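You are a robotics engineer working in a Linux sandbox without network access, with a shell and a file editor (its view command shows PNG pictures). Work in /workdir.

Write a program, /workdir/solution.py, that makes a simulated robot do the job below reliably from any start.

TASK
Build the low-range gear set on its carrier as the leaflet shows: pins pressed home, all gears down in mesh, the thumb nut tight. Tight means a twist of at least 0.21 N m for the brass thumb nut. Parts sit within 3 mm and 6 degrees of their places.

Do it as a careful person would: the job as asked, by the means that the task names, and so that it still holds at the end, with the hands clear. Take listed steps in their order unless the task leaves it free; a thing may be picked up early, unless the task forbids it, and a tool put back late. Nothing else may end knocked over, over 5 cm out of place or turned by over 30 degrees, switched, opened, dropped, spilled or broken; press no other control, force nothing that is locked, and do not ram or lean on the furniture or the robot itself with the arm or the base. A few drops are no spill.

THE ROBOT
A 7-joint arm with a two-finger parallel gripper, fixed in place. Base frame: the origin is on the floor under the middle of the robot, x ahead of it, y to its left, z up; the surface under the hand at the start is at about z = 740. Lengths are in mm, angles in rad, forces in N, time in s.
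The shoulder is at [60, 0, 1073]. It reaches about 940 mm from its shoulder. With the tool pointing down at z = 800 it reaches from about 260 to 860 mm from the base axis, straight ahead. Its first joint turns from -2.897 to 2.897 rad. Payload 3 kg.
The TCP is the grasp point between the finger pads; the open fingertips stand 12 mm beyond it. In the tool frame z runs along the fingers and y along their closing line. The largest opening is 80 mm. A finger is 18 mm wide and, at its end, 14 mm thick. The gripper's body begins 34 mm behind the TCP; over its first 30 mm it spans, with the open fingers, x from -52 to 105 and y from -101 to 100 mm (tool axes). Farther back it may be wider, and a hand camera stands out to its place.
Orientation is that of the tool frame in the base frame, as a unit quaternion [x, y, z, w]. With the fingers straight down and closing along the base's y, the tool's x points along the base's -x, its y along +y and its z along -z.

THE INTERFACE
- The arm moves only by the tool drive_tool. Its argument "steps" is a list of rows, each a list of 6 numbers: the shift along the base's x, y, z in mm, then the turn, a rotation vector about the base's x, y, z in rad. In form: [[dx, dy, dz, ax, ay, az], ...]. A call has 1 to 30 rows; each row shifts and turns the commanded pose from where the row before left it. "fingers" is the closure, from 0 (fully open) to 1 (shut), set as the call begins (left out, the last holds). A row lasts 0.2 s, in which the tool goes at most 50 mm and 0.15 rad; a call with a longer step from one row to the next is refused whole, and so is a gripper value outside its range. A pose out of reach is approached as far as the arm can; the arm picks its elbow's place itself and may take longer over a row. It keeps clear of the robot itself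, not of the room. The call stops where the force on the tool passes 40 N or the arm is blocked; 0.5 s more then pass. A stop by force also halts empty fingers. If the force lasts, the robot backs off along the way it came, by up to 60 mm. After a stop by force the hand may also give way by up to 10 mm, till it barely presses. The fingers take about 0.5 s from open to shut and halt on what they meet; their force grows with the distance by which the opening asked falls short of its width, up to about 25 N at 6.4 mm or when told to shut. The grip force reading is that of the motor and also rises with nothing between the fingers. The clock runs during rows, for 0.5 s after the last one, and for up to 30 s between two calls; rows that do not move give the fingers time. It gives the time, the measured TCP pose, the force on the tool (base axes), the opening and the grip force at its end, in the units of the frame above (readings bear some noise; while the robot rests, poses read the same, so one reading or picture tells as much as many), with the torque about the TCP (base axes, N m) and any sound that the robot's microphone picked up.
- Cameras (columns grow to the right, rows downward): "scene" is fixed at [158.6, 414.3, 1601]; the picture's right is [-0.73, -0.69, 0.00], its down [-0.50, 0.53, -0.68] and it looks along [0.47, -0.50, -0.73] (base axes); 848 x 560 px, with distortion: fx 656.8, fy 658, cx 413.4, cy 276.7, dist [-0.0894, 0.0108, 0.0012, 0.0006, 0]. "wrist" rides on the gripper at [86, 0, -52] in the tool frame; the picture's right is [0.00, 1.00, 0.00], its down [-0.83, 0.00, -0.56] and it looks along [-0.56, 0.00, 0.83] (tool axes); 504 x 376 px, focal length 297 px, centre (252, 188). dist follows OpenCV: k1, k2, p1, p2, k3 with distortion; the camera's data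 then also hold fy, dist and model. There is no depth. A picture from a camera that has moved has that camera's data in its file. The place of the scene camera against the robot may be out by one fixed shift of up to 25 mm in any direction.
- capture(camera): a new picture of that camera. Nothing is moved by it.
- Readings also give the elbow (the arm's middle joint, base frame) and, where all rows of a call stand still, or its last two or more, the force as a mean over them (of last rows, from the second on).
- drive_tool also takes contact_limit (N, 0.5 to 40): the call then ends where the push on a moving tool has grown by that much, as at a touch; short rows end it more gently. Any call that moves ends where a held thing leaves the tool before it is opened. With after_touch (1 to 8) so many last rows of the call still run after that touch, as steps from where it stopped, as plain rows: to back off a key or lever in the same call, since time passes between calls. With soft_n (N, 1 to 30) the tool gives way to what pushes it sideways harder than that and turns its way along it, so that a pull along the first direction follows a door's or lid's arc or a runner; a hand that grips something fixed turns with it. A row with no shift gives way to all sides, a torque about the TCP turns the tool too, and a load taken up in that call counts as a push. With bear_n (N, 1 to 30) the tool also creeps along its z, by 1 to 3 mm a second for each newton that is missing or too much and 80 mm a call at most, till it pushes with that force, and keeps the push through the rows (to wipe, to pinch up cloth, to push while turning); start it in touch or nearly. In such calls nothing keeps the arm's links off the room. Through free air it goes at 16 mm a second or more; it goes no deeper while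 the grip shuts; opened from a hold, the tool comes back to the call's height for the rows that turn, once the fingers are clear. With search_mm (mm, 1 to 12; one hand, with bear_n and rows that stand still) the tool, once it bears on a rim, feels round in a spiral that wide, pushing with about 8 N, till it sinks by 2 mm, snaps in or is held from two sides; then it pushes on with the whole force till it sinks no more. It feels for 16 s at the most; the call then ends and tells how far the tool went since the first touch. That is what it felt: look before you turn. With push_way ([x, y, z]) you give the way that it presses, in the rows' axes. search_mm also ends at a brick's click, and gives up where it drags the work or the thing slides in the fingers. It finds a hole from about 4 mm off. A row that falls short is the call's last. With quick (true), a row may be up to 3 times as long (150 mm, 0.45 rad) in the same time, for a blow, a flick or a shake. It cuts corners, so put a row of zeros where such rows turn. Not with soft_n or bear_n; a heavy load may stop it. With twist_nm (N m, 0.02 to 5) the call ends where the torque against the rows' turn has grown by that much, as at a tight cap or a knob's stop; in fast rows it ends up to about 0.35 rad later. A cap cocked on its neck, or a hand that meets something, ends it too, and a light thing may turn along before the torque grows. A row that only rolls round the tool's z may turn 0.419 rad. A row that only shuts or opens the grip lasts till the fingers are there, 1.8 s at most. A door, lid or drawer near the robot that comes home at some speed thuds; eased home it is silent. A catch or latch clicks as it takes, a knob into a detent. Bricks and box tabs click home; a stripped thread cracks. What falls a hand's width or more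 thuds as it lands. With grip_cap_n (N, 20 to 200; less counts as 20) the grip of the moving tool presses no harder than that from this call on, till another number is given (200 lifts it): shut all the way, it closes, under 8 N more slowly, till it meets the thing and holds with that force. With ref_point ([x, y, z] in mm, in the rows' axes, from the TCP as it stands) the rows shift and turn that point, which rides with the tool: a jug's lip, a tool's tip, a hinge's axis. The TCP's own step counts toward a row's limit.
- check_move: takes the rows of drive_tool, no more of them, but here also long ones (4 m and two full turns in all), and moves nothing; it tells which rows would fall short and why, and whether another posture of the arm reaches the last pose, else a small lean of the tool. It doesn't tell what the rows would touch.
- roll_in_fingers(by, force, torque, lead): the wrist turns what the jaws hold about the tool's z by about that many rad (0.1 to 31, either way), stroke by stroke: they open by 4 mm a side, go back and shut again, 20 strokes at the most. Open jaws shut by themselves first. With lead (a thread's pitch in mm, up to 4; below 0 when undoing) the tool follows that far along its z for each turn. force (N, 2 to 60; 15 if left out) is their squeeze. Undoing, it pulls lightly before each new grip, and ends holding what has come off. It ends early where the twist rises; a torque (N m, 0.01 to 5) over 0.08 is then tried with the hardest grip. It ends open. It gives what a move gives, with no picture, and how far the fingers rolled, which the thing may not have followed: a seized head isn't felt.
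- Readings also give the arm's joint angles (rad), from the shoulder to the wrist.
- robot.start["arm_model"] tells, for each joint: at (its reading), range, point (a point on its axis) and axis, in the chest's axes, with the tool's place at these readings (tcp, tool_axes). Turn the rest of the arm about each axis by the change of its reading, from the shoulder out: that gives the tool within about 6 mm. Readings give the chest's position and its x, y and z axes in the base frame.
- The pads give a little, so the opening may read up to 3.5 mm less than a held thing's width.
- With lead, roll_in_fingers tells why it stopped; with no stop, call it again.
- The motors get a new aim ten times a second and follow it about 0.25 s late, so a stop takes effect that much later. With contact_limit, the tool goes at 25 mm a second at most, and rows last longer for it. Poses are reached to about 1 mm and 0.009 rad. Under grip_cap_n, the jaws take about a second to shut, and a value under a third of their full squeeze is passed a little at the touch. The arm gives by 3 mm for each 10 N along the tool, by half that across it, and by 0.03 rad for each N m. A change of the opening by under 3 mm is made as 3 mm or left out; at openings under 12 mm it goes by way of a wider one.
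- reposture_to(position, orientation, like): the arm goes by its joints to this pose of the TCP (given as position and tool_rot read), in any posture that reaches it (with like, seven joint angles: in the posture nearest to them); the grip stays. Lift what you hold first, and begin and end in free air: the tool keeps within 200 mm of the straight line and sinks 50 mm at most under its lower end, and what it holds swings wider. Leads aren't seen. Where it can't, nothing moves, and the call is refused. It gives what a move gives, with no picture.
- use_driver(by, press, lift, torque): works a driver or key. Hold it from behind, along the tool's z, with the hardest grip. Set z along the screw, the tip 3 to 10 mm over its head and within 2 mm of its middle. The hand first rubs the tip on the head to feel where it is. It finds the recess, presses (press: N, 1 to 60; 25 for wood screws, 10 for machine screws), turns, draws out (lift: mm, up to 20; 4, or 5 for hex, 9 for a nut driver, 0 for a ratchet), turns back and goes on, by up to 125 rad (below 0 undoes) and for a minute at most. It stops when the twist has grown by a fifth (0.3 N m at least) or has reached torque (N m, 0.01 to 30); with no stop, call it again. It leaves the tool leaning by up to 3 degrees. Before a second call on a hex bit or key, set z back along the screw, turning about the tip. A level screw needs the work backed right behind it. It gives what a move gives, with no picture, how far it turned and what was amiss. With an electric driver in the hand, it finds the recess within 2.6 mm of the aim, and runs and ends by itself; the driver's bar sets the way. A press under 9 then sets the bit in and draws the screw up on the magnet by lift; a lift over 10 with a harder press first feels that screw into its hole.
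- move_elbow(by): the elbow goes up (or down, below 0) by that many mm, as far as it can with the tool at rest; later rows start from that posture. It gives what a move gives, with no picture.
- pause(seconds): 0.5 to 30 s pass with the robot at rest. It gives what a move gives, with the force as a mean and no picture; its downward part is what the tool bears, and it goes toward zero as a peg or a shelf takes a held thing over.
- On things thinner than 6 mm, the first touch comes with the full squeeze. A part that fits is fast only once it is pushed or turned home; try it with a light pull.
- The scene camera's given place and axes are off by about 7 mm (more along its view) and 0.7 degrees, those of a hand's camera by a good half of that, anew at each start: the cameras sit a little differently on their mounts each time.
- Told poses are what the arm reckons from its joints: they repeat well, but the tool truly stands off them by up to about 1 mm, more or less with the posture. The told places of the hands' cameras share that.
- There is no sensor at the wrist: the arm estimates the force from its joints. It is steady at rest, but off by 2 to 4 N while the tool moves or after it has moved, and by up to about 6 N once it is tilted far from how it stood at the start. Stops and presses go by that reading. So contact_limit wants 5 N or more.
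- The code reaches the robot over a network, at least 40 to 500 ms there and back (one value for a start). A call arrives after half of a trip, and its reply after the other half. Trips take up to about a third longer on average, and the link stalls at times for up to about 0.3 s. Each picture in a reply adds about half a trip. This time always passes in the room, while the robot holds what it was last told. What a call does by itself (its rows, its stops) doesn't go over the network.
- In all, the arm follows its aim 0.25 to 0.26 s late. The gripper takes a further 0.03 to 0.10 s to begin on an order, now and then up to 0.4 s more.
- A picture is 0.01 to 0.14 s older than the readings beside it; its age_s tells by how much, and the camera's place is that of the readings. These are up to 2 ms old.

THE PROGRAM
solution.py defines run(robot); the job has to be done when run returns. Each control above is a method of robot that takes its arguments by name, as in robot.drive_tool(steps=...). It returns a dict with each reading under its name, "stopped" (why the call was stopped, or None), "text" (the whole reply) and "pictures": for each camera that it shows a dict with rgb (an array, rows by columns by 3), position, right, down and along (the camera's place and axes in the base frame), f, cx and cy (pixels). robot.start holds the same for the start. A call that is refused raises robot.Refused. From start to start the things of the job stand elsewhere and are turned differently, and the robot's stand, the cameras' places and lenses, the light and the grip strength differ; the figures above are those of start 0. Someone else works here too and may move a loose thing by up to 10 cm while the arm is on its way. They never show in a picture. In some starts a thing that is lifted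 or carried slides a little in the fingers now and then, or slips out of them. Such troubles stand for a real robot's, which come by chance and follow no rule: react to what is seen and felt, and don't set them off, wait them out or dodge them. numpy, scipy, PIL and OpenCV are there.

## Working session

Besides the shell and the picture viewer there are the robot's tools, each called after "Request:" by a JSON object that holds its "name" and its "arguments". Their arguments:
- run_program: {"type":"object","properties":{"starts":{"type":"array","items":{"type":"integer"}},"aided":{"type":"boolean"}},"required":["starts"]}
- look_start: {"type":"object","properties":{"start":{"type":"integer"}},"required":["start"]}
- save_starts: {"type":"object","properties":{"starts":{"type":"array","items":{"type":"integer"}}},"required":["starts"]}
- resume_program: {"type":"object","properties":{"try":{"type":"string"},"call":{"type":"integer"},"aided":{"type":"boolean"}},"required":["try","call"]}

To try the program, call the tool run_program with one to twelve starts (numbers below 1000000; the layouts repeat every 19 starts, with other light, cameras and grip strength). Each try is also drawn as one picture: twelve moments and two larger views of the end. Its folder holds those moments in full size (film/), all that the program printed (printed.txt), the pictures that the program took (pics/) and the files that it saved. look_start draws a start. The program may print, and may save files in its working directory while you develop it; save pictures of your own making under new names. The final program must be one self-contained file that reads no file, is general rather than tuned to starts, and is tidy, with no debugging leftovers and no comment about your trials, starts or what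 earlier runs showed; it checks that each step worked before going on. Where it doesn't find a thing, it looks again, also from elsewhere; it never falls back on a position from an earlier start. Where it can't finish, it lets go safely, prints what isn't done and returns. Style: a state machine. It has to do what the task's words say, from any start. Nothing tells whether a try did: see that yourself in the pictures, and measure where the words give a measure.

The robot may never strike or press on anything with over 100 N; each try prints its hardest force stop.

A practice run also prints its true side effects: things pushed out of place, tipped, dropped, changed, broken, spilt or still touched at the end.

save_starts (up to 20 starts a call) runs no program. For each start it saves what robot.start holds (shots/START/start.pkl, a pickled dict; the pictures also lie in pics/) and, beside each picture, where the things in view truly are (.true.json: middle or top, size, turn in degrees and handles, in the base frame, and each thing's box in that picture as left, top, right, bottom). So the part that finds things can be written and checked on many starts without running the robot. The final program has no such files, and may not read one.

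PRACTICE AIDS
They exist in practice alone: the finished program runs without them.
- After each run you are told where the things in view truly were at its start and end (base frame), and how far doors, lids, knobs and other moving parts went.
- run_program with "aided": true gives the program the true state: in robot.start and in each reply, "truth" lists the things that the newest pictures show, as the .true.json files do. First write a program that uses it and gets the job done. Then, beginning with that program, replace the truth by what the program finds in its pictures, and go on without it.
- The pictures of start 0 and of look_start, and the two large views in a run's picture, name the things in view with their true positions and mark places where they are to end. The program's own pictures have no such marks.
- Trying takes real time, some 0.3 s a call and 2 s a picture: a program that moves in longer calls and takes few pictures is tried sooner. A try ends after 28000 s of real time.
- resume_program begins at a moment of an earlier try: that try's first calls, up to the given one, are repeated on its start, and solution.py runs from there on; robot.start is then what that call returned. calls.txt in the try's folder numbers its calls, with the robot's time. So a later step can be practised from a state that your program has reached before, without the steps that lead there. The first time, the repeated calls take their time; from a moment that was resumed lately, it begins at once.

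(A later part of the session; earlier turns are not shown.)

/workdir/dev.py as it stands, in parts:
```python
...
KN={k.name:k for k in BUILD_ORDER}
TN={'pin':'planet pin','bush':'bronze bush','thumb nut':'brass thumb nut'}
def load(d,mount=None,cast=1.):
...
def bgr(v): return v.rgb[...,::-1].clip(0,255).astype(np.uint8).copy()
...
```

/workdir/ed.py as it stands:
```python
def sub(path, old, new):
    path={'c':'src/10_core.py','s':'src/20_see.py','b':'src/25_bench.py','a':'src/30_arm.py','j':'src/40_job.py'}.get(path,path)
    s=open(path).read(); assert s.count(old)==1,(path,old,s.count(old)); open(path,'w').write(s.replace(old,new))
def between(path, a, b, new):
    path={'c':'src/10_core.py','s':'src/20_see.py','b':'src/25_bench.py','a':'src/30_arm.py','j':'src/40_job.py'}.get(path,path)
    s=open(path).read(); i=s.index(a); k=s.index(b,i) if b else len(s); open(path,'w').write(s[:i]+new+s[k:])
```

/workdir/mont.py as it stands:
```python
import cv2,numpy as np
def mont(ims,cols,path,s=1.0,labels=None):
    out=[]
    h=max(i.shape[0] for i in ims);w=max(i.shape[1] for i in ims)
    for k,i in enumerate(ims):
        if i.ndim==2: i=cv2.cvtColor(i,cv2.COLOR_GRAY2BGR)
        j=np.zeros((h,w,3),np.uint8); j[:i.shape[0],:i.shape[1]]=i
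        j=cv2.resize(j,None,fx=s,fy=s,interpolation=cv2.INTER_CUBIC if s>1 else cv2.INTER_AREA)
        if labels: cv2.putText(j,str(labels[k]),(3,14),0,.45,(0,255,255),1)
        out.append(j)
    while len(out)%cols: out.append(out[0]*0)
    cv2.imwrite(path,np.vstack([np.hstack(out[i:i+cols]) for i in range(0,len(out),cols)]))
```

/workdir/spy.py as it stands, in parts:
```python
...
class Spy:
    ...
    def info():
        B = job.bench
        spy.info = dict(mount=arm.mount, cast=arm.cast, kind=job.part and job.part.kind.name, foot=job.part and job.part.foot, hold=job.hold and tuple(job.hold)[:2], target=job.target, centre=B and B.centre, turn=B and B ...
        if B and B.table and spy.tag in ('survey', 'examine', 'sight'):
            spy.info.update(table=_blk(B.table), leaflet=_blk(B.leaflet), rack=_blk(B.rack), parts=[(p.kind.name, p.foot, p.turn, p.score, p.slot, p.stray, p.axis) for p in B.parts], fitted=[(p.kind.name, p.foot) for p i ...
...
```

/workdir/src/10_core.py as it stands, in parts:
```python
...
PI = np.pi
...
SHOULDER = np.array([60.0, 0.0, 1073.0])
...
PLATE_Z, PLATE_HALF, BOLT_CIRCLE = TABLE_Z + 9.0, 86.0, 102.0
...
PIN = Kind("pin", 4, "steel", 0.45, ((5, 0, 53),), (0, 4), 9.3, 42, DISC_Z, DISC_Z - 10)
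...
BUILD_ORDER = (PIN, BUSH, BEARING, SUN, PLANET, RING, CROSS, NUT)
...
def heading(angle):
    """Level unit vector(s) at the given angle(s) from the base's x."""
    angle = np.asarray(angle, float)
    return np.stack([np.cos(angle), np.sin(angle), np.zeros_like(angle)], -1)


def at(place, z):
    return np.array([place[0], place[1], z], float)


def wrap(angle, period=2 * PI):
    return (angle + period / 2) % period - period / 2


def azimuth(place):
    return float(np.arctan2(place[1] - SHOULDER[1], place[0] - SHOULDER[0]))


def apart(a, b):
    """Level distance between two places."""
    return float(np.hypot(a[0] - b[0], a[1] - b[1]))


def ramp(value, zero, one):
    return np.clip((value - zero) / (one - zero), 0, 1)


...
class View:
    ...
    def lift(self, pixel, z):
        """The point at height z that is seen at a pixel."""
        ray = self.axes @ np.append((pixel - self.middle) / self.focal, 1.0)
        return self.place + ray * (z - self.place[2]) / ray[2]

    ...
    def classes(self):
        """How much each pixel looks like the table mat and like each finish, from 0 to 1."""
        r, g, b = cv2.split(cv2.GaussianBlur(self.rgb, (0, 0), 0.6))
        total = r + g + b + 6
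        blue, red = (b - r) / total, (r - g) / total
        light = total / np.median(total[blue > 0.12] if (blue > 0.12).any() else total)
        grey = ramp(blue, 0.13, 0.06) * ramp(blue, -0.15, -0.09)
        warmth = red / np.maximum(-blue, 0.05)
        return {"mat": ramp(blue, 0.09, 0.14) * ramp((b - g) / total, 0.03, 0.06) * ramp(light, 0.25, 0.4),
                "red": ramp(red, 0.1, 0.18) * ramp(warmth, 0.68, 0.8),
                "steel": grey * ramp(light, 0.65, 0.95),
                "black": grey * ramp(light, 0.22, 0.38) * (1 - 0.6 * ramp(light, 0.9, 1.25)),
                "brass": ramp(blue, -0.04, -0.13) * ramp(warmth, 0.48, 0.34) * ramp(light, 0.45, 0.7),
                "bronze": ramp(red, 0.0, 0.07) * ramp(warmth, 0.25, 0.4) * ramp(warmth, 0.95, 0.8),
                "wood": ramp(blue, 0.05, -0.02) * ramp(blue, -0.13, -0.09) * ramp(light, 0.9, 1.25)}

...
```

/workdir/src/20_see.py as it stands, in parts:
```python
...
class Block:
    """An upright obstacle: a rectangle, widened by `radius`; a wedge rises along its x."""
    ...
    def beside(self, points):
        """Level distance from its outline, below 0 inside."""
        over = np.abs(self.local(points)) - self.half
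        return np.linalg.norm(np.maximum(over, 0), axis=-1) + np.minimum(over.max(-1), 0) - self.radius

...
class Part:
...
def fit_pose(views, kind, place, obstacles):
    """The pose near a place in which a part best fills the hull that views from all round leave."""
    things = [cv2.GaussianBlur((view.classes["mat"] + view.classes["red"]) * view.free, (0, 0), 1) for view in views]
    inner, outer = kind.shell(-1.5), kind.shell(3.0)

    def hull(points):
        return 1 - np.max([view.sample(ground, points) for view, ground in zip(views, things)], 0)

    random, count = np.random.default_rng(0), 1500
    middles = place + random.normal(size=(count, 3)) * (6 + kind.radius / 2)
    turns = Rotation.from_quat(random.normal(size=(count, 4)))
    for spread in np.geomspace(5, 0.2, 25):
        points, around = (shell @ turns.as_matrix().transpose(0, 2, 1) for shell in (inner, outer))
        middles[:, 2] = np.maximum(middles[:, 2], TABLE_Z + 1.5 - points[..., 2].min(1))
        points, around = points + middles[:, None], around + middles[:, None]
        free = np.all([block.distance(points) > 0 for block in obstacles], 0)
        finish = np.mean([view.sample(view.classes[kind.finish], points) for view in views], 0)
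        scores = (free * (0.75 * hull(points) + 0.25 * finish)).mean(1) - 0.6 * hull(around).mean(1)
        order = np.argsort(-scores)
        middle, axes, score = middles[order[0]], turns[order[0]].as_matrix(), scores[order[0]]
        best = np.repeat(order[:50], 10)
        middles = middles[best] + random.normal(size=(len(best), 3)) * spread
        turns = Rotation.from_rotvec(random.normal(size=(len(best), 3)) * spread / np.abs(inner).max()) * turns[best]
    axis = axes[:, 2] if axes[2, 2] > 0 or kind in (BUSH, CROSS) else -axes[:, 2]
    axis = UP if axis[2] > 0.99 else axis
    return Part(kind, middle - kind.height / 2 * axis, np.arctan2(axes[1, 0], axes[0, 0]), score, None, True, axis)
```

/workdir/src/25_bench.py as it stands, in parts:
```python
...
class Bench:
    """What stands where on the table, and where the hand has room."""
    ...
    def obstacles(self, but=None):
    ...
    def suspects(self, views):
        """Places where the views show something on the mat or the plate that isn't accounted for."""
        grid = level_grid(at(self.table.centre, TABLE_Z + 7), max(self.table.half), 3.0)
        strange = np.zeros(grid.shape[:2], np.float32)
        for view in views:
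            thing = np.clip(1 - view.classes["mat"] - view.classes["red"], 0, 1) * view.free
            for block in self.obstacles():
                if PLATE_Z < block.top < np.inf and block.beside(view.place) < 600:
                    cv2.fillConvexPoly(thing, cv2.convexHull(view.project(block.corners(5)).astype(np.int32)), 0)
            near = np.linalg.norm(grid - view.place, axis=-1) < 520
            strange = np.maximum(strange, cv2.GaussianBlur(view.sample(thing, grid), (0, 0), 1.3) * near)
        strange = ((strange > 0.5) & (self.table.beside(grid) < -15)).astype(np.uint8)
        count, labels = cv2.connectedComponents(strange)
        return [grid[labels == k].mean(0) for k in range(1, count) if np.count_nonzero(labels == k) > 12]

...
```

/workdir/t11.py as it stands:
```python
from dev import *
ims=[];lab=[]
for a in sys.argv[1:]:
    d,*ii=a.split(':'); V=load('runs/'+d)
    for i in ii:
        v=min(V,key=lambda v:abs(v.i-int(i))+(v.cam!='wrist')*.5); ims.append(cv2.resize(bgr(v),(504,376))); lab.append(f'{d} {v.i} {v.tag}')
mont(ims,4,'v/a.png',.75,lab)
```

```bash
cd /workdir && grep -v -E "choose|sight|^ *$" runs/013_start0/printed.txt | uniq -f 2 | cut -c1-170 | head -90
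```

```text
   0 #0 locate_carrier pin 17
  15 #10 survey pin 17
  38 #25 examine pin 17
  46 #28 pick pin 17 [ 651.6 -460.7  744. ] [-0.7  0.  11.5]
  56 #34 lost pin 17
  56 #34 survey pin 17
  76 #49 examine pin 17
      seen pin [ 460.6 -363.1  746.1] tilt 90 score 0.84 true ([460.0, -363.0, 745.0], 90)
  98 #61 examine pin 17
 109 #64 pick pin 17 [ 442.5 -382.5  745.9] [-2.3  0.4  4.3]
 115 #68 survey pin 17
 133 #83 examine pin 17
      seen pin [ 396.7 -393.1  746.5] tilt 89 score 0.83 true ([397.0, -392.0, 745.0], 90)
 155 #95 examine pin 17
 161 #97 pick pin 17 [ 415.4 -374.3  746.3] [0.8 0.4 9.7]
      lifted 8.8 (array([-9.9, -0.7, 18.1]), 90) model [-9.7  0.5 16. ]
 167 #102 park pin 17 [-33.8   0.   27. ] 8.8
      parked [ 431.8 -391.6  740. ] ([434.0, -391.0, 766.0], 180) aim [ 423.8 -398.5  781. ] [-2.38, -1.14] [-0.485, 0.972, -0.738, 1.876, 1.52, 1.77, 0.367]
 185 #109 survey pin 17
 203 #124 examine pin 17
      seen pin [ 510.1 -427.6  772.2] tilt 69 score 0.27 true ([434.0, -391.0, 766.0], 180)
 226 #136 examine pin 17
      seen pin [599.6 209.6 761.3] tilt 66 score 0.44 true ([654.0, -329.0, 770.0], 0)
 248 #148 examine pin 17
      seen pin [577.8 236.1 762.2] tilt 64 score 0.45 true ([654.0, -329.0, 770.0], 0)
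 272 #161 examine pin 17
      seen pin [621.8 232.  761.4] tilt 67 score 0.44 true ([654.0, -329.0, 770.0], 0)
 296 #174 examine pin 17
      seen pin [605.  254.6 763.6] tilt 63 score 0.44 true ([654.0, -329.0, 770.0], 0)
 320 #187 examine pin 17
 331 #191 pick pin 17 [ 652.7 -373.6  744. ] [-0.8  0.  11.5]
      RECOVERED [0.1 0.8 0.3] tilt 0
 352 #202 pick bush 17 [614.2  -2.7 740. ] [-1.4  0.  10.2]
      #207 {} [600.7, 26.7, 821.9] [0.6, -0.3, -1.0] 15.3 passed its limit at 40 N (the  
 364 #208 lost bush 17
 364 #208 survey bush 17
 383 #223 examine bush 17
      seen pin [630.2 -17.  765.5] tilt 26 score 0.22 true ([654.0, -329.0, 770.0], 0)
 405 #235 examine bush 17
      seen pin [599.3 207.8 761.3] tilt 66 score 0.44 true ([654.0, -329.0, 770.0], 0)
 429 #248 examine bush 17
      seen pin [622.1 232.3 761.5] tilt 67 score 0.43 true ([654.0, -329.0, 770.0], 0)
 453 #261 examine bush 17
      seen pin [576.1 235.  761.6] tilt 65 score 0.45 true ([654.0, -329.0, 770.0], 0)
 477 #274 examine bush 17
      seen pin [604.8 254.7 763.2] tilt 62 score 0.44 true ([654.0, -329.0, 770.0], 0)
 501 #287 examine bush 17
      seen pin [ 510.  -427.5  773.3] tilt 67 score 0.27 true ([451.0, -373.0, 766.0], 0)
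 528 #300 examine bush 17
      seen pin [ 440.4 -384.9  780.2] tilt 41 score 0.22 true ([434.0, -391.0, 766.0], 180)
 552 #313 examine bush 17
      seen pin [ 515.  -424.2  768.3] tilt 79 score 0.26 true ([451.0, -373.0, 766.0], 0)
 576 #326 examine bush 17
 585 #329 pick bush 17 [ 380.7 -490.6  740. ] [-1.  0. 20.]
      RECOVERED [ 1.   0.8 -0.1] tilt 0
 605 #340 pick planet gear 17 [ 516.9 -436.4  740. ] [-0.8  0.  14.9]
      #345 {} [493.6, -458.0, 816.8] [0.8, 3.2, 0.4] 35.1 the arm was blocked; the comma 
 618 #346 lost planet gear 17
 618 #346 survey planet gear 17
 637 #361 examine planet gear 17
      seen pin [ 523.  -442.2  769.1] tilt 53 score 0.27 true ([451.0, -373.0, 766.0], 0)
 659 #373 examine planet gear 17
      seen pin [ 509.9 -445.5  766.3] tilt 79 score 0.22 true ([451.0, -373.0, 766.0], 0)
 683 #386 examine planet gear 17
      seen pin [ 440.1 -385.1  780.7] tilt 41 score 0.22 true ([434.0, -391.0, 766.0], 180)
 707 #399 examine planet gear 17
      seen pin [630.  -17.2 765.6] tilt 25 score 0.22 true ([654.0, -329.0, 770.0], 0)
 730 #412 examine planet gear 17
      seen pin [596.6 210.6 762.5] tilt 63 score 0.43 true ([654.0, -329.0, 770.0], 0)
 755 #425 examine planet gear 17
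      seen pin [622.5 232.  761.4] tilt 67 score 0.44 true ([654.0, -329.0, 770.0], 0)
 779 #438 examine planet gear 17
      seen pin [577.3 235.6 762. ] tilt 64 score 0.44 true ([654.0, -329.0, 770.0], 0)
 803 #451 examine planet gear 17
      seen pin [604.5 254.4 763.4] tilt 63 score 0.42 true ([654.0, -329.0, 770.0], 0)
 827 #464 examine planet gear 17
 838 #468 pick planet gear 17 [ 523.2 -445.2  740. ] [-0.8  0.  15.5]
      RECOVERED [ 0.9  0.6 -0.1] tilt 180
 858 #479 pick pin 17 [ 652.1 -417.6  744. ] [-0.6  0.  13.5]
 869 #485 lost pin 17
 869 #485 survey pin 17
 888 #500 examine pin 17
      seen pin [ 498.6 -418.6  746.8] tilt 89 score 0.74 true ([499.0, -417.0, 745.0], 90)
 910 #512 examine pin 17
      seen pin [ 508.7 -428.5  765.6] tilt 59 score 0.33 true ([499.0, -417.0, 745.0], 90)
 934 #525 examine pin 17
      seen pin [ 447.6 -338.7  747.1] tilt 89 score 0.83 true ([448.0, -337.0, 745.0], 90)
 958 #538 examine pin 17
      seen pin [ 401.2 -398.6  747. ] tilt 90 score 0.85 true ([402.0, -397.0, 745.0], 90)
 983 #551 examine pin 17
```

```bash
cd /workdir && grep -v -E "choose|sight|examine|score 0\.[0-4]|^ *$" runs/013_start0/printed.txt | uniq -f 2 | cut -c1-170 | tail -n +32 | head -50; cat > t13.py <<'E'
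from dev import *
L=pickle.load(open('runs/013_start0/log.pkl','rb'))
for i in (65,66,67,68,99,100,206,207,344,345):
    n,t,kw,r=L[i]; A=Rotation.from_quat(r['tool_rot']).as_matrix()
    print(i,t,len(kw['steps']),r['position'],'yaw %.2f lean %.2f'%(np.arctan2(-A[0,1],A[1,1]),np.arctan2(-A[2,0],-A[2,2])),r['joint angles'],r['elbow'],r['grip_width'],r['stopped'], np.sum(kw['steps'],0))
print(L[0][3]['arm_model'])
E
python3 t13.py; python3 t11.py 013_start0:52:55:58:61:102:106:109:127:139:226:19:21
```

```text
      seen pin [ 498.6 -418.6  746.8] tilt 89 score 0.74 true ([499.0, -417.0, 745.0], 90)
      seen pin [ 447.6 -338.7  747.1] tilt 89 score 0.83 true ([448.0, -337.0, 745.0], 90)
      seen pin [ 401.2 -398.6  747. ] tilt 90 score 0.85 true ([402.0, -397.0, 745.0], 90)
 989 #553 pick pin 17 [ 460.  -315.3  746.8] [1.1 0.4 6.6]
      lifted 8.6 (array([-10.2,  -0.2,  18.8]), 90) model [-9.4 -0.6 16.4]
 995 #558 park pin 17 [-33.5   0.   27.4] 8.6
      parked [ 399.  -295.9  740. ] ([403.0, -294.0, 766.0], 180) aim [ 392.3 -304.6  780.8] [-2.29, -1.14] [-0.225, 0.951, -0.894, 2.152, 1.518, 1.852, 0.188]
1013 #566 survey pin 17
      seen pin [ 401.3 -398.4  747.2] tilt 90 score 0.85 true ([402.0, -397.0, 745.0], 90)
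      seen pin [ 498.4 -418.9  746.7] tilt 90 score 0.76 true ([499.0, -417.0, 745.0], 90)
1227 #686 pick pin 17 [ 427.4 -393.5  747. ] [0.2 0.4 4.9]
      lifted 8.4 (array([-9.6,  0.7, 18.9]), 90) model [-9.9 -0.1 16.9]
1232 #691 park pin 17 [-33.9   0.   28. ] 8.4
      parked [ 426.2 -354.9  740. ] ([429.0, -354.0, 766.0], 180) aim [ 418.4 -363.2  781.5] [-2.34, -1.14] [-0.367, 0.97, -0.817, 1.972, 1.527, 1.812, 0.305]
1249 #698 survey pin 17
      seen pin [ 498.8 -418.6  747.1] tilt 89 score 0.78 true ([499.0, -417.0, 745.0], 90)
1463 #818 pick pin 17 [ 522.8 -407.5  746.7] [ 0.4 -0.5 -3. ]
      #820 {'contact_limit': 8} [484.5, -424.9, 769.6] [0.1, 1.4, -0.4] 27.1 changed by as much as was aske 
1466 #820 survey pin 17
      seen pin [ 498.5 -418.8  746.7] tilt 90 score 0.76 true ([499.0, -417.0, 745.0], 90)
1683 #940 pick pin 17 [ 474.4 -429.8  746.6] [ 0.4 -0.5 -2.4]
      #942 {'contact_limit': 8} [484.4, -424.1, 765.8] [0.3, 1.1, 0.2] 27.1 changed by as much as was aske 
1686 #942 survey pin 17
      seen pin [ 498.5 -418.9  746.7] tilt 90 score 0.76 true ([499.0, -417.0, 745.0], 90)
1925 #1075 pick pin 17 [ 522.7 -408.   746.5] [ 0.4 -0.2 -0.7]
      lifted 8.4 (array([-18.4,  -0.2,   8.4]), 90) model [-17.7   0.8   6.4]
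1930 #1080 park pin 17 [-43.4   0.   -0. ] 8.4
      #1082 {'contact_limit': 6} [437.1, -389.9, 762.6] [1.0, 1.3, 1.6] 8.4 changed by as much as was aske 
      parked [ 446.7 -377.   740. ] ([441.0, -372.0, 745.0], 90) aim [ 436.3 -388.7  762.6] [0.8, -0.24] [0.148, 0.853, -0.817, 2.154, 0.757, 0.531, -1.981]
1943 #1087 survey pin 17
      seen pin [ 441.1 -373.3  747.1] tilt 90 score 0.83 true ([441.0, -372.0, 745.0], 90)
      seen pin [ 422.6 -323.7  747.4] tilt 89 score 0.74 true ([423.0, -322.0, 745.0], 90)
2132 #1194 pick pin 17 [ 427.6 -349.8  747.1] [1.8 0.4 7.7]
      lifted 8.6 (array([-9.7, -1.1, 18.7]), 90) model [-9.4 -0.9 15.9]
2137 #1199 park pin 17 [-33.7   0.   26.5] 8.6
      #1202 {'contact_limit': 6} [399.1, -296.6, 782.1] [1.6, -1.9, 0.3] 8.6 changed by as much as was aske 
      parked [ 405.9 -287.9  740. ] ([410.0, -285.0, 766.0], 0) aim [ 399.6 -296.8  782.1] [-2.26, -1.16] [-0.159, 1.009, -0.946, 2.147, 1.562, 1.925, 0.187]
2157 #1207 survey pin 17
Traceback (most recent call last):
  File "solution.py", line 1221, in run
    state = state(); nxt = state and state.__name__
  File "solution.py", line 953, in survey
    self.count_try("find the parts", 6)
    ~~~~~~~~~~~~~~^^^^^^^^^^^^^^^^^^^^^
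  File "solution.py", line 921, in count_try
    raise Stuck(f"too many tries to {what}")
<run_path>.Stuck: too many tries to find the parts
65 pick 2 [471.4, -351.5, 787.0] yaw -2.33 lean 0.42 [-0.175, 0.576, -0.449, 2.176, -0.34, 0.541, 2.058] [285.1, -76.0, 1297.1] 27.5 None [  0.   0. -20.   0.   0.   0.]
66 pick 8 [470.7, -351.7, 757.2] yaw -2.32 lean 0.42 [-0.005, 0.716, -0.592, 2.164, -0.068, 0.464, 1.89] [319.0, -48.1, 1265.9] 27.5 None [  0.   0. -30.   0.   0.   0.]
67 pick 2 [470.7, -351.7, 757.2] yaw -2.32 lean 0.42 [-0.007, 0.716, -0.592, 2.164, -0.068, 0.464, 1.892] [319.0, -48.1, 1265.9] 0.0 None [0. 0. 0. 0. 0. 0.]
68 pick 2 [470.7, -351.6, 757.2] yaw -2.32 lean 0.42 [-0.007, 0.716, -0.592, 2.164, -0.068, 0.464, 1.892] [319.0, -48.1, 1265.9] 27.1 None [0. 0. 0. 0. 0. 0.]
99 pick 8 [386.4, -404.1, 757.0] yaw 0.79 lean 0.42 [-0.394, 0.677, -0.572, 2.129, 1.136, 0.869, -2.618] [276.0, -137.9, 1276.1] 27.3 None [  0.   0. -30.   0.   0.   0.]
100 pick 2 [386.2, -404.4, 757.2] yaw 0.79 lean 0.42 [-0.394, 0.677, -0.572, 2.129, 1.134, 0.869, -2.618] [275.0, -138.1, 1275.8] 8.8 None [0. 0. 0. 0. 0. 0.]
206 pick 4 [614.6, -3.1, 790.9] yaw -1.38 lean -0.00 [1.203, 1.297, -1.271, 2.07, 1.463, 1.183, 0.579] [245.0, 262.0, 1135.1] 15.3 None [ 0.  0. 25.  0.  0.  0.]
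207 pick 21 [600.7, 26.7, 821.9] yaw -1.52 lean -1.30 [0.469, 1.052, -0.895, 1.868, 1.649, 2.051, 0.405] [357.1, 78.1, 1185.0] 15.3 stopped in row 20: the force on the tool passed its limit at 40 N (the readings are from after the stop); the commanded pose is now the measured one [-14.8   27.1   -1.     1.29   0.15  -0.15]
344 pick 4 [517.2, -436.0, 781.9] yaw -0.76 lean -0.00 [0.161, 1.157, -1.063, 1.782, 1.208, 1.025, -0.648] [373.2, -22.9, 1163.1] 35.1 None [ 0.  0. 25.  0.  0.  0.]
345 pick 22 [493.6, -458.0, 816.8] yaw 0.76 lean -1.30 [0.34, 1.487, -1.124, 1.614, 0.0, 1.075, -1.196] [384.1, 36.1, 1064.2] 35.1 stopped in row 21: the arm was blocked; the commanded pose is now the measured one [-23.7  -21.     8.     0.     1.18   1.52]
{'at': [-1.16797, -0.3735, -0.02339, 2.40768, -0.0096, 1.10933, -1.18473], 'range': [[-2.86234, 2.86234], [-1.72788, 1.72788], [-2.86234, 2.86234], [0.10472, 3.03687], [-2.86234, 2.86234], [-0.57596, 3.12414], [-3.64774, 2.07694]], 'point': [[60.0, 0.0, 0.0], [60.0, 0.0, 0.0], [14.8, 106.1, 294.2], [43.1, 34.7, 324.3], [185.4, -318.1, 226.4], [185.4, -318.1, 226.4], [218.4, -399.4, 119.2]], 'axis': [[0.0, 0.0, 1.0], [0.9199, 0.392, 0.0], [-0.143, 0.3356, 0.9311], [0.9282, 0.372, 0.0085], [0.3362, -0.8289, -0.4471], [0.9267, 0.3759, 0.0], [-0.0008, 0.002, -1.0]], 'slides': [False, False, False, False, False, False, False], 'tcp': [218.3, -399.2, 19.2], 'tool_axes': [[-1.0, 0.0007, 0.0008], [0.0007, 1.0, 0.002], [-0.0008, 0.002, -1.0]]}
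```

View /workdir/v/a.png

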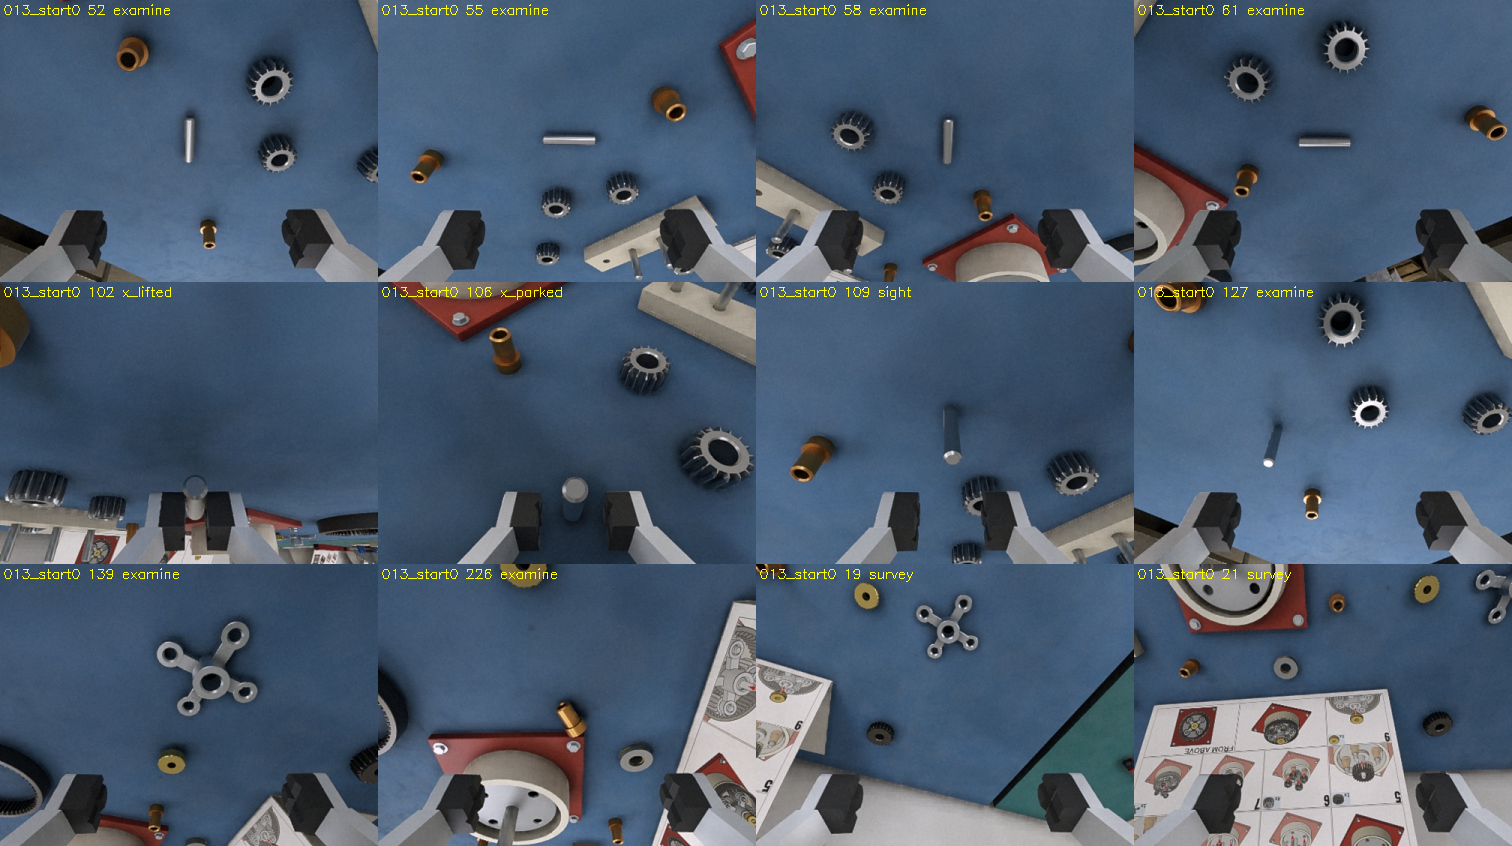

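```bash
cd /workdir && cat >> dev.py <<'E'
NT={TN.get(k.name,k.name):k for k in BUILD_ORDER}
def bench_of(inf):
    B=Bench(inf['centre'],inf['turn'])
    for k in ('table','leaflet','rack'): setattr(B,k,inf.get(k) and Block(*inf[k]))
    B.parts=[Part(KN[p[0]],*p[1:]) for p in inf.get('parts',[])]; B.fitted=[Part(KN[p[0]],p[1]) for p in inf.get('fitted',[])]
    return B
def groups(V,tag='examine'):
    G=[]
    for v in V:
        if v.tag!=tag or v.cam!='wrist': continue
        if G and v.i-G[-1][-1].i<=4 and len(v.info.get('suspects',[]))==len(G[-1][-1].info.get('suspects',[])): G[-1].append(v)
        else: G.append([v])
    return G
E
cat > t14.py <<'E'
from dev import *
for d in sorted(glob.glob('runs/011_*')):
    L=pickle.load(open(d+'/log.pkl','rb')); J=np.array([r['joint angles'] for _,_,_,r in L if 'joint angles' in r]); print(d,J.min(0),J.max(0))
V=load('runs/013_start0'); done=set()
for g in groups(V):
    place=np.mean([v.lift(v.middle,747) for v in g],0)
    for t in g[0].truth:
        k=NT.get(t['name']); key=(t['name'],tuple(t['centre']))
        if k and apart(t['centre'],place)<(90 if k is not PIN else 20) and key not in done:
            done.add(key); B=bench_of(g[0].info); B.parts=[p for p in B.parts if apart(p.middle,t['centre'])>20]
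            t0=time.time(); p=fit_pose(g,k,at(t['centre'],747)+[5,-5,0],[b for b in B.obstacles() if b.beside(np.array(t['centre']))<100]+[B.plate])
            print(g[0].i,k.name,t['centre'],t['tilt'],'| err',p.middle-t['centre'],'tilt %.0f score %.2f  %.1fs'%(np.degrees(np.arccos(p.axis[2])),p.score,time.time()-t0))
E
python3 t14.py
```

```text
runs/011_start1 [-0.23 -0.82 -0.55  0.88 -1.24  0.11 -3.12] [1.41 1.3  1.19 2.79 0.53 1.23 2.09]
runs/011_start11 [-2.81 -1.21 -0.18  1.28 -0.96  0.13 -3.66] [0.46 0.69 2.77 2.81 1.41 1.23 1.76]
runs/011_start14 [-2.45 -0.86 -0.61  0.9  -1.74  0.17 -3.04] [0.84 1.35 2.41 2.79 1.14 1.18 2.08]
runs/011_start15 [-2.85 -1.01 -0.17  1.16 -1.03  0.09 -2.41] [0.38 1.25 2.35 2.79 1.52 1.5  2.04]
runs/011_start4 [-2.6  -0.89 -0.1   1.37 -1.04  0.1  -3.02] [0.16 0.99 2.36 2.8  0.9  1.18 2.08]
runs/011_start6 [-1.01 -0.81 -0.58  0.87 -1.41  0.17 -3.21] [0.96 1.39 1.34 2.79 0.53 1.46 2.07]
runs/011_start8 [-2.52 -1.71 -0.56  0.87 -1.1   0.2  -3.66] [0.79 1.38 2.73 2.79 1.75 1.93 2.08]
runs/011_start9 [-1.52 -1.15 -0.03  1.65 -1.2   0.25 -3.17] [0.33 0.95 1.52 2.79 0.86 1.4  1.57]
52 planet gear [551.0, -362.0, 750.0] 0 | err [0.97 4.17 5.98] tilt 24 score 0.37  0.4s
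52 pin [460.0, -363.0, 745.0] 90 | err [0.59 0.01 0.98] tilt 90 score 0.84  0.8s
86 pin [397.0, -392.0, 745.0] 90 | err [-0.29 -1.17  1.55] tilt 89 score 0.83  0.6s
127 planet gear [517.0, -435.0, 750.0] 0 | err [ 4.06 -0.38  5.76] tilt 23 score 0.37  0.4s
139 carrier cross [599.0, 235.0, 752.0] 0 | err [ 1.04 -2.03  2.42] tilt 0 score 0.72  1.1s
226 bush [631.0, -18.0, 750.0] 98 | err [-0.06 -1.26  1.67] tilt 103 score 0.78  0.7s
304 pin [434.0, -391.0, 766.0] 180 | err [10.06 10.26 13.62] tilt 37 score 0.22  0.6s
364 planet gear [523.0, -444.0, 750.0] 180 | err [ 6.01 -0.37  7.22] tilt 31 score 0.38  0.4s
503 planet gear [514.0, -436.0, 750.0] 180 | err [2.49 3.4  1.27] tilt 0 score 0.47  0.4s
516 pin [499.0, -417.0, 745.0] 90 | err [ 0.09 -1.65  1.59] tilt 89 score 0.77  0.6s
529 bush [485.0, -271.0, 756.0] 0 | err [-0.17 -1.16  0.44] tilt 0 score 0.87  0.7s
529 pin [448.0, -337.0, 745.0] 90 | err [-0.48 -1.73  2.  ] tilt 90 score 0.83  0.7s
542 pin [402.0, -397.0, 745.0] 90 | err [-0.82 -1.64  1.81] tilt 89 score 0.84  0.7s
838 planet gear [515.0, -435.0, 750.0] 180 | err [3.42 2.45 6.3 ] tilt 27 score 0.47  0.3s
960 planet gear [516.0, -435.0, 750.0] 180 | err [4.37 3.57 7.52] tilt 31 score 0.45  0.4s
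1105 pin [441.0, -372.0, 745.0] 90 | err [ 0.12 -1.46  2.09] tilt 90 score 0.83  0.7s
1118 pin [423.0, -322.0, 745.0] 90 | err [-0.3  -1.75  2.17] tilt 90 score 0.74  0.7s
```

```bash
cd /workdir && cat > t13.py <<'E'
from dev import *
L=pickle.load(open(sys.argv[1]+'/log.pkl','rb')); last=0
for i,(n,t,kw,r) in enumerate(L[:int(sys.argv[2])]):
    if 'joint angles' not in r: continue
    J=np.array(r['joint angles']); A=Rotation.from_quat(r['tool_rot']).as_matrix(); az=azimuth(r['position'])
    if abs(J[2]-last)>0.2:
        last=J[2]; print(i,t,'r %.0f az %.2f z %.0f'%(apart(r['position'],SHOULDER),az,r['position'][2]),'yaw-az %.2f'%(wrap(np.arctan2(-A[0,1],A[1,1])-az-.8)+.8),J,'elbow side %.0f z %.0f'%((r['elbow']-SHOULDER)@heading(az+PI/2),r['elbow'][2]))
E
python3 t13.py runs/011_start11 200; python3 t13.py runs/011_start6 200
```

```text
7 locate_carrier r 500 az 0.13 z 882 yaw-az 1.51 [-0.08  0.18  0.21  2.4  -0.07  0.56 -1.46] elbow side -12 z 1370
12 survey r 331 az -0.61 z 1030 yaw-az -0.00 [-1.06 -0.71  0.44  2.78  0.33  1.05 -0.27] elbow side 97 z 1361
14 survey r 330 az 0.14 z 1030 yaw-az -0.00 [-0.54 -0.81  0.67  2.76  0.52  1.12 -0.42] elbow side 156 z 1338
18 survey r 580 az 0.80 z 1030 yaw-az -0.00 [-1.22 -0.35  1.93  1.99  0.37  1.06 -0.25] elbow side 88 z 1360
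27 sight r 693 az -0.27 z 836 yaw-az -0.40 [-2.69 -1.04  2.2   1.55  0.94  1.06 -0.09] elbow side 146 z 1190
55 carry r 530 az 0.08 z 918 yaw-az -0.86 [-1.73 -0.81  1.74  2.21  0.98  1.03  0.21] elbow side 213 z 1280
57 align r 530 az 0.08 z 830 yaw-az -0.86 [-1.88 -0.9   1.97  2.2   1.15  0.91  0.13] elbow side 218 z 1245
66 sight r 531 az 0.08 z 918 yaw-az -0.86 [-1.74 -0.8   1.75  2.21  0.97  1.02  0.22] elbow side 210 z 1283
67 sight r 680 az -0.21 z 835 yaw-az -0.40 [-2.55 -1.08  2.11  1.61  1.03  1.08 -0.13] elbow side 165 z 1185
78 align r 474 az 0.09 z 829 yaw-az 3.39 [-2.51 -0.3   2.65  2.47  0.35  0.42 -3.64] elbow side 51 z 1353
88 sight r 474 az 0.09 z 916 yaw-az 3.40 [-2.29 -0.05  2.38  2.48  0.05  0.63 -3.44] elbow side 12 z 1385
96 carry r 670 az -0.14 z 917 yaw-az 0.00 [-2.46 -0.86  2.11  1.67  0.82  1.11 -0.46] elbow side 147 z 1247
99 align r 483 az 0.21 z 830 yaw-az 2.15 [-2.15 -0.38  2.42  2.42  0.55  0.49 -2.54] elbow side 86 z 1343
108 press_pins r 483 az 0.20 z 876 yaw-az 2.15 [-1.97 -0.26  2.21  2.45  0.39  0.57 -2.43] elbow side 70 z 1365
117 carry r 546 az -0.38 z 916 yaw-az -0.00 [-2.31 -0.64  1.89  2.17  0.8   0.93 -0.54] elbow side 168 z 1310
120 align r 540 az 0.18 z 856 yaw-az 0.60 [-2.   -0.56  2.2   2.21  0.73  0.71 -1.1 ] elbow side 134 z 1314
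128 press_pins r 483 az 0.20 z 835 yaw-az 2.15 [-2.13 -0.36  2.4   2.43  0.53  0.49 -2.53] elbow side 84 z 1346
132 press_pins r 474 az 0.09 z 836 yaw-az 3.40 [-2.48 -0.28  2.62  2.47  0.33  0.45 -3.63] elbow side 49 z 1356
134 press_pins r 529 az 0.08 z 877 yaw-az -0.73 [-1.87 -0.7   1.94  2.23  0.91  0.86  0.12] elbow side 181 z 1296
139 press_pins r 538 az 0.18 z 876 yaw-az 0.61 [-1.96 -0.51  2.15  2.23  0.66  0.73 -1.06] elbow side 126 z 1326
147 pick r 377 az -0.02 z 765 yaw-az 0.00 [-2.12 -0.52  2.36  2.63  1.23  0.38 -0.89] elbow side 149 z 1319
151 carry r 377 az -0.02 z 917 yaw-az 0.00 [-1.09 -0.5   1.18  2.74  0.71  0.74 -0.51] elbow side 145 z 1366
152 carry r 531 az 0.08 z 916 yaw-az -0.86 [-1.8  -0.61  1.85  2.23  0.78  0.89  0.33] elbow side 166 z 1319
156 fit r 531 az 0.08 z 805 yaw-az -0.86 [-2.04 -0.78  2.16  2.2   1.04  0.75  0.18] elbow side 183 z 1265
158 check_seat r 530 az 0.08 z 876 yaw-az -0.86 [-1.88 -0.68  1.96  2.23  0.88  0.84  0.27] elbow side 176 z 1300
160 sight r 647 az -0.34 z 816 yaw-az -0.00 [-2.68 -0.96  2.23  1.76  0.94  0.93 -0.53] elbow side 160 z 1213
167 carry r 645 az -0.34 z 917 yaw-az 0.00 [-2.54 -0.89  1.99  1.77  0.91  1.12 -0.52] elbow side 172 z 1246
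168 carry r 475 az 0.09 z 917 yaw-az 3.40 [-2.12 -0.06  2.21  2.47  0.08  0.64 -3.46] elbow side 17 z 1385
170 align r 475 az 0.09 z 856 yaw-az 3.40 [-2.32 -0.25  2.45  2.48  0.33  0.5  -3.64] elbow side 55 z 1364
173 fit r 474 az 0.09 z 806 yaw-az 3.40 [-2.62 -0.35  2.77  2.46  0.36  0.37 -3.66] elbow side 47 z 1343
175 check_seat r 474 az 0.09 z 877 yaw-az 3.40 [-2.33 -0.17  2.45  2.49  0.22  0.53 -3.56] elbow side 37 z 1374
182 press_pins r 475 az 0.09 z 835 yaw-az 3.40 [-2.52 -0.28  2.65  2.48  0.31  0.43 -3.62] elbow side 46 z 1357
184 press_pins r 530 az 0.08 z 877 yaw-az -0.73 [-1.86 -0.7   1.94  2.23  0.92  0.86  0.12] elbow side 183 z 1296
189 press_pins r 538 az 0.18 z 876 yaw-az 0.60 [-1.96 -0.52  2.15  2.23  0.67  0.74 -1.06] elbow side 128 z 1325
196 pick r 659 az 0.06 z 796 yaw-az 0.59 [-2.4  -0.94  2.36  1.71  0.85  0.86 -1.08] elbow side 139 z 1211
1 locate_carrier r 461 az 0.27 z 1030 yaw-az -0.00 [ 0.72 -0.24 -0.44  2.42 -0.12  0.93  0.1 ] elbow side -32 z 1398
5 locate_carrier r 575 az 0.30 z 883 yaw-az -0.03 [ 0.51  0.36 -0.21  2.13  0.11  0.67 -0.04] elbow side 21 z 1341
7 locate_carrier r 575 az 0.30 z 882 yaw-az 1.47 [ 0.29  0.35  0.01  2.13 -0.01  0.66 -1.46] elbow side -1 z 1342
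9 locate_carrier r 574 az 0.30 z 882 yaw-az 2.97 [ 0.03  0.36  0.27  2.13 -0.15  0.66 -2.86] elbow side -29 z 1341
16 survey r 330 az 1.05 z 1030 yaw-az -0.01 [ 0.35 -0.81  0.68  2.76  0.53  1.13 -0.43] elbow side 159 z 1336
18 survey r 580 az 0.96 z 1030 yaw-az -0.00 [-0.02  0.26  1.03  2.   -0.26  1.03  0.18] elbow side -61 z 1368
20 survey r 580 az 0.52 z 1030 yaw-az -0.00 [-0.27  0.2   0.83  2.   -0.17  1.01  0.12] elbow side -40 z 1372
24 survey r 581 az -0.36 z 1030 yaw-az -0.00 [-0.76  0.15  0.41  2.   -0.07  1.    0.05] elbow side -17 z 1374
55 carry r 540 az 0.26 z 916 yaw-az 3.40 [-0.95  0.6   1.25  2.2  -0.77  0.89 -2.88] elbow side -161 z 1319
57 align r 540 az 0.26 z 829 yaw-az 3.40 [-0.76  0.73  1.    2.18 -0.95  0.77 -2.77] elbow side -172 z 1279
66 sight r 540 az 0.26 z 917 yaw-az 3.40 [-0.94  0.58  1.24  2.2  -0.73  0.87 -2.9 ] elbow side -154 z 1323
67 sight r 651 az -0.07 z 890 yaw-az -0.20 [-0.41  0.56  0.37  1.81 -0.27  0.82  0.37] elbow side -49 z 1300
76 carry r 558 az 0.36 z 917 yaw-az 1.99 [-0.61  0.44  0.99  2.16 -0.52  0.8  -1.64] elbow side -105 z 1340
80 fit r 559 az 0.36 z 813 yaw-az 1.99 [-0.43  0.65  0.77  2.14 -0.77  0.65 -1.48] elbow side -131 z 1288
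87 sight r 559 az 0.36 z 917 yaw-az 1.99 [-0.6   0.44  0.99  2.16 -0.52  0.79 -1.64] elbow side -104 z 1340
88 sight r 628 az -0.01 z 836 yaw-az -0.00 [-0.39  0.61  0.4   1.9  -0.36  0.7   0.23] elbow side -60 z 1288
96 carry r 612 az 0.33 z 917 yaw-az 0.45 [-0.27  0.47  0.65  1.96 -0.38  0.83 -0.2 ] elbow side -74 z 1325
110 pick r 393 az 0.11 z 796 yaw-az -0.01 [-0.44  0.26  0.43  2.7  -0.51  0.24  0.38] elbow side -49 z 1360
115 carry r 392 az 0.10 z 917 yaw-az 0.00 [-0.52 -0.23  0.66  2.73  0.24  0.6  -0.17] elbow side 46 z 1396
127 press_pins r 557 az 0.36 z 876 yaw-az 1.99 [-0.75  0.73  1.15  2.14 -0.9   0.88 -1.41] elbow side -178 z 1286
135 press_pins r 592 az 0.24 z 876 yaw-az -0.74 [-0.38  0.5   0.64  2.05 -0.45  0.73  1.04] elbow side -81 z 1319
141 sight r 675 az -0.40 z 816 yaw-az -0.00 [-0.77  0.78  0.42  1.68 -0.43  0.78  0.25] elbow side -68 z 1245
149 carry r 539 az 0.26 z 916 yaw-az 3.40 [-1.    0.74  1.34  2.18 -0.91  0.99 -2.8 ] elbow side -194 z 1293
154 fit r 541 az 0.26 z 806 yaw-az 3.41 [-0.81  0.87  1.04  2.15 -1.11  0.83 -2.7 ] elbow side -202 z 1244
157 press_pins r 611 az 0.33 z 876 yaw-az 0.46 [-0.34  0.57  0.71  1.97 -0.53  0.78 -0.12] elbow side -98 z 1304
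161 press_pins r 557 az 0.36 z 876 yaw-az 2.00 [-0.64  0.6   1.01  2.15 -0.73  0.78 -1.51] elbow side -142 z 1310
169 press_pins r 591 az 0.24 z 877 yaw-az -0.74 [-0.21  0.44  0.46  2.06 -0.3   0.7   0.95] elbow side -55 z 1327
183 carry r 557 az 0.36 z 917 yaw-az 2.01 [-0.65  0.47  1.03  2.16 -0.56  0.81 -1.63] elbow side -115 z 1336
187 fit r 558 az 0.36 z 805 yaw-az 2.01 [-0.45  0.68  0.78  2.13 -0.81  0.65 -1.47] elbow side -137 z 1281
191 press_pins r 611 az 0.33 z 841 yaw-az 0.47 [-0.21  0.6   0.56  1.97 -0.48  0.7  -0.16] elbow side -85 z 1293
194 press_pins r 558 az 0.36 z 876 yaw-az 2.01 [-0.55  0.53  0.92  2.16 -0.63  0.74 -1.58] elbow side -120 z 1321
198 press_pins r 540 az 0.26 z 877 yaw-az 3.41 [-0.86  0.65  1.13  2.2  -0.84  0.82 -2.85] elbow side -166 z 1303
```

```bash
cd /workdir && cat > t15.py <<'E'
from dev import *
V={v.i:v for v in load('runs/013_start0')}; W={v.i:v for v in load('runs/011_start9')}; X={v.i:v for v in load('runs/011_start15')}
ims=[]
for v in (V[127],V[226],W[28],[x for x in X.values() if x.tag=='x_lost'][0]):
    t=np.clip(1-v.classes['mat']-v.classes['red'],0,1)
    b=cv2.GaussianBlur(v.rgb,(0,0),0.6)[...,2]; m=v.classes['mat']
    bg=cv2.GaussianBlur(b*m,(0,0),12)/(cv2.GaussianBlur(m,(0,0),12)+1e-3)
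    t2=np.clip(1-m*ramp(b/(bg+1),0.6,0.8)-v.classes['red'],0,1)
    ims+=[bgr(v),(t*255).astype(np.uint8),(t2*255).astype(np.uint8)]
mont(ims,3,'v/a.png',.8)
E
python3 t15.py
```

```text
(no output)
```

View /workdir/v/a.png

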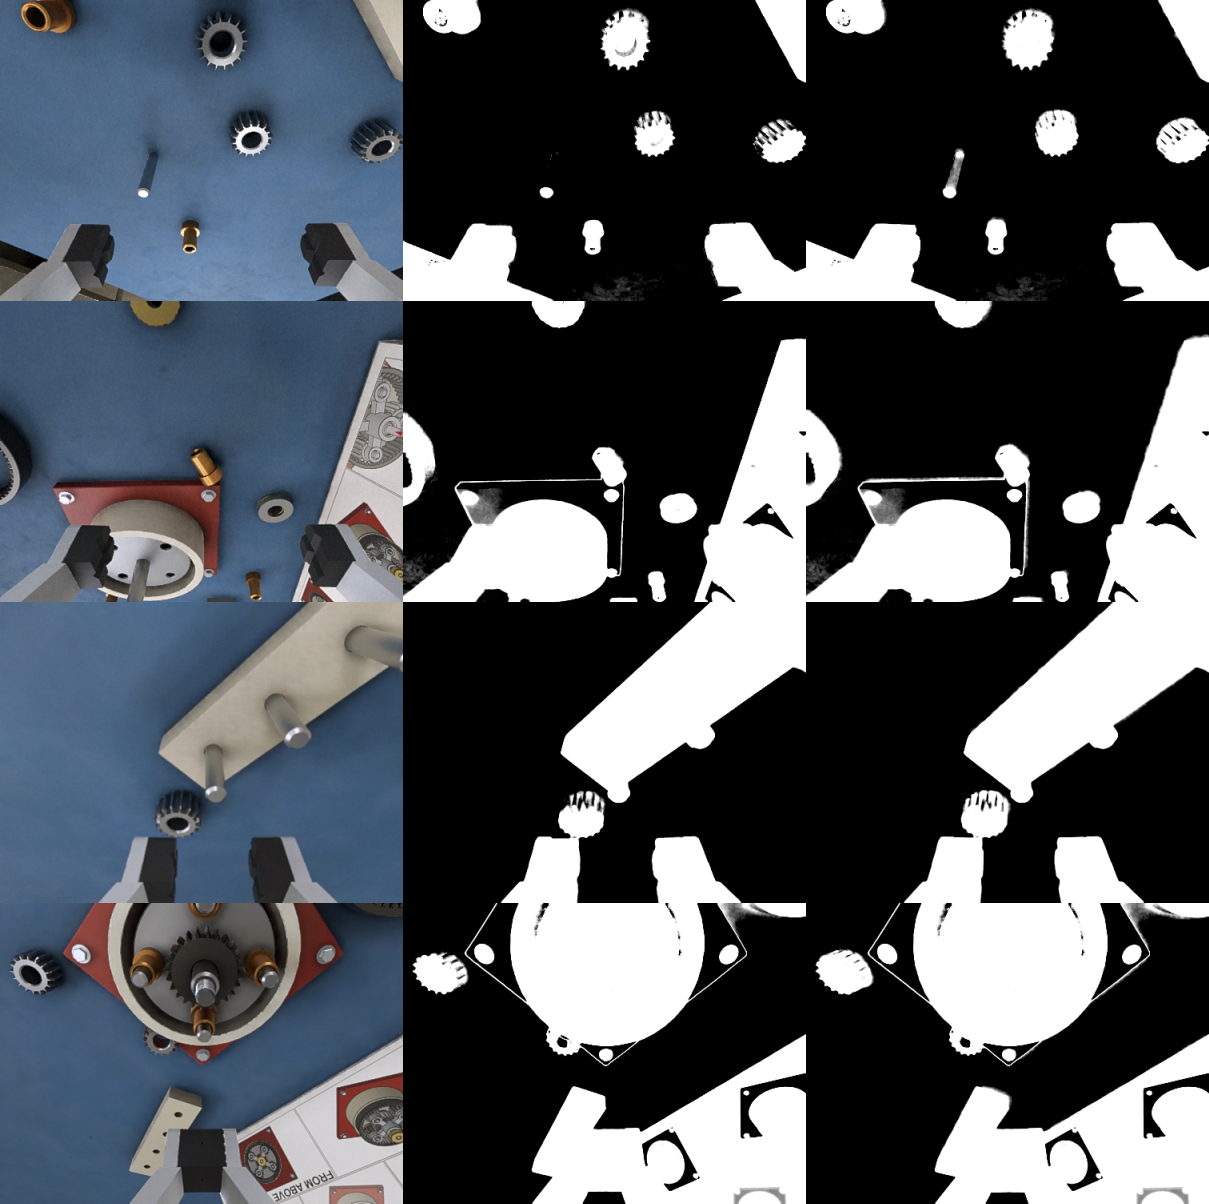

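```bash
cd /workdir && python3 - <<'E'
from ed import *
sub('c','''        return {"mat": ramp(blue, 0.09, 0.14) * ramp((b - g) / total, 0.03, 0.06) * ramp(light, 0.25, 0.4),
                "red": ramp(red, 0.1, 0.18) * ramp(warmth, 0.68, 0.8),
''','''        mat = ramp(blue, 0.09, 0.14) * ramp((b - g) / total, 0.03, 0.06) * ramp(light, 0.25, 0.4)
        unshaded = b * cv2.GaussianBlur(mat, (0, 0), 12) / (cv2.GaussianBlur(b * mat, (0, 0), 12) + 0.01)
        plate = ramp(red, 0.07, 0.14) * ramp(warmth, 0.68, 0.8)
        return {"mat": mat,
                "ground": np.maximum(mat * ramp(unshaded, 0.62, 0.82), plate) * self.free,
''')
sub('s','''cv2.GaussianBlur((view.classes["mat"] + view.classes["red"]) * view.free, (0, 0), 1)''','''cv2.GaussianBlur(view.classes["ground"], (0, 0), 1)''')
sub('b','''np.clip(1 - view.classes["mat"] - view.classes["red"], 0, 1) * view.free''','''view.free - view.classes["ground"]''')
sub('b','if PLATE_Z < block.top < np.inf and','if block is not self.plate and block.top < np.inf and')
E
sed -i '2,3d' t14.py; python3 t14.py
```

```text
52 planet gear [551.0, -362.0, 750.0] 0 | err [1.29 0.85 1.07] tilt 0 score 0.52  0.5s
52 pin [460.0, -363.0, 745.0] 90 | err [ 0.75 -0.    0.47] tilt 89 score 0.82  0.8s
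86 pin [397.0, -392.0, 745.0] 90 | err [-0.13 -1.05  1.2 ] tilt 89 score 0.83  0.7s
127 planet gear [517.0, -435.0, 750.0] 0 | err [ 1.19 -0.67  0.05] tilt 0 score 0.56  0.4s
139 carrier cross [599.0, 235.0, 752.0] 0 | err [ 1.63 -1.75  1.42] tilt 0 score 0.74  1.1s
226 bush [631.0, -18.0, 750.0] 98 | err [-0.12 -1.16  1.7 ] tilt 104 score 0.74  0.8s
304 pin [434.0, -391.0, 766.0] 180 | err [10.23  9.95  7.6 ] tilt 41 score 0.27  0.6s
364 planet gear [523.0, -444.0, 750.0] 180 | err [ 1.6  -1.05  0.21] tilt 0 score 0.56  0.4s
503 planet gear [514.0, -436.0, 750.0] 180 | err [0.28 1.91 0.73] tilt 0 score 0.52  0.4s
516 pin [499.0, -417.0, 745.0] 90 | err [ 0.27 -1.44  1.22] tilt 88 score 0.71  0.7s
529 bush [485.0, -271.0, 756.0] 0 | err [ 0.09 -1.15  0.2 ] tilt 0 score 0.85  0.8s
529 pin [448.0, -337.0, 745.0] 90 | err [-0.26 -1.8   1.74] tilt 89 score 0.81  0.8s
542 pin [402.0, -397.0, 745.0] 90 | err [-0.19 -1.43  1.5 ] tilt 89 score 0.80  0.9s
838 planet gear [515.0, -435.0, 750.0] 180 | err [0.24 0.89 1.14] tilt 0 score 0.51  0.4s
960 planet gear [516.0, -435.0, 750.0] 180 | err [1.06 1.18 1.29] tilt 0 score 0.53  0.4s
1105 pin [441.0, -372.0, 745.0] 90 | err [ 0.49 -1.23  1.52] tilt 89 score 0.82  0.8s
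1118 pin [423.0, -322.0, 745.0] 90 | err [-0.16 -1.52  1.94] tilt 89 score 0.72  0.8s
```

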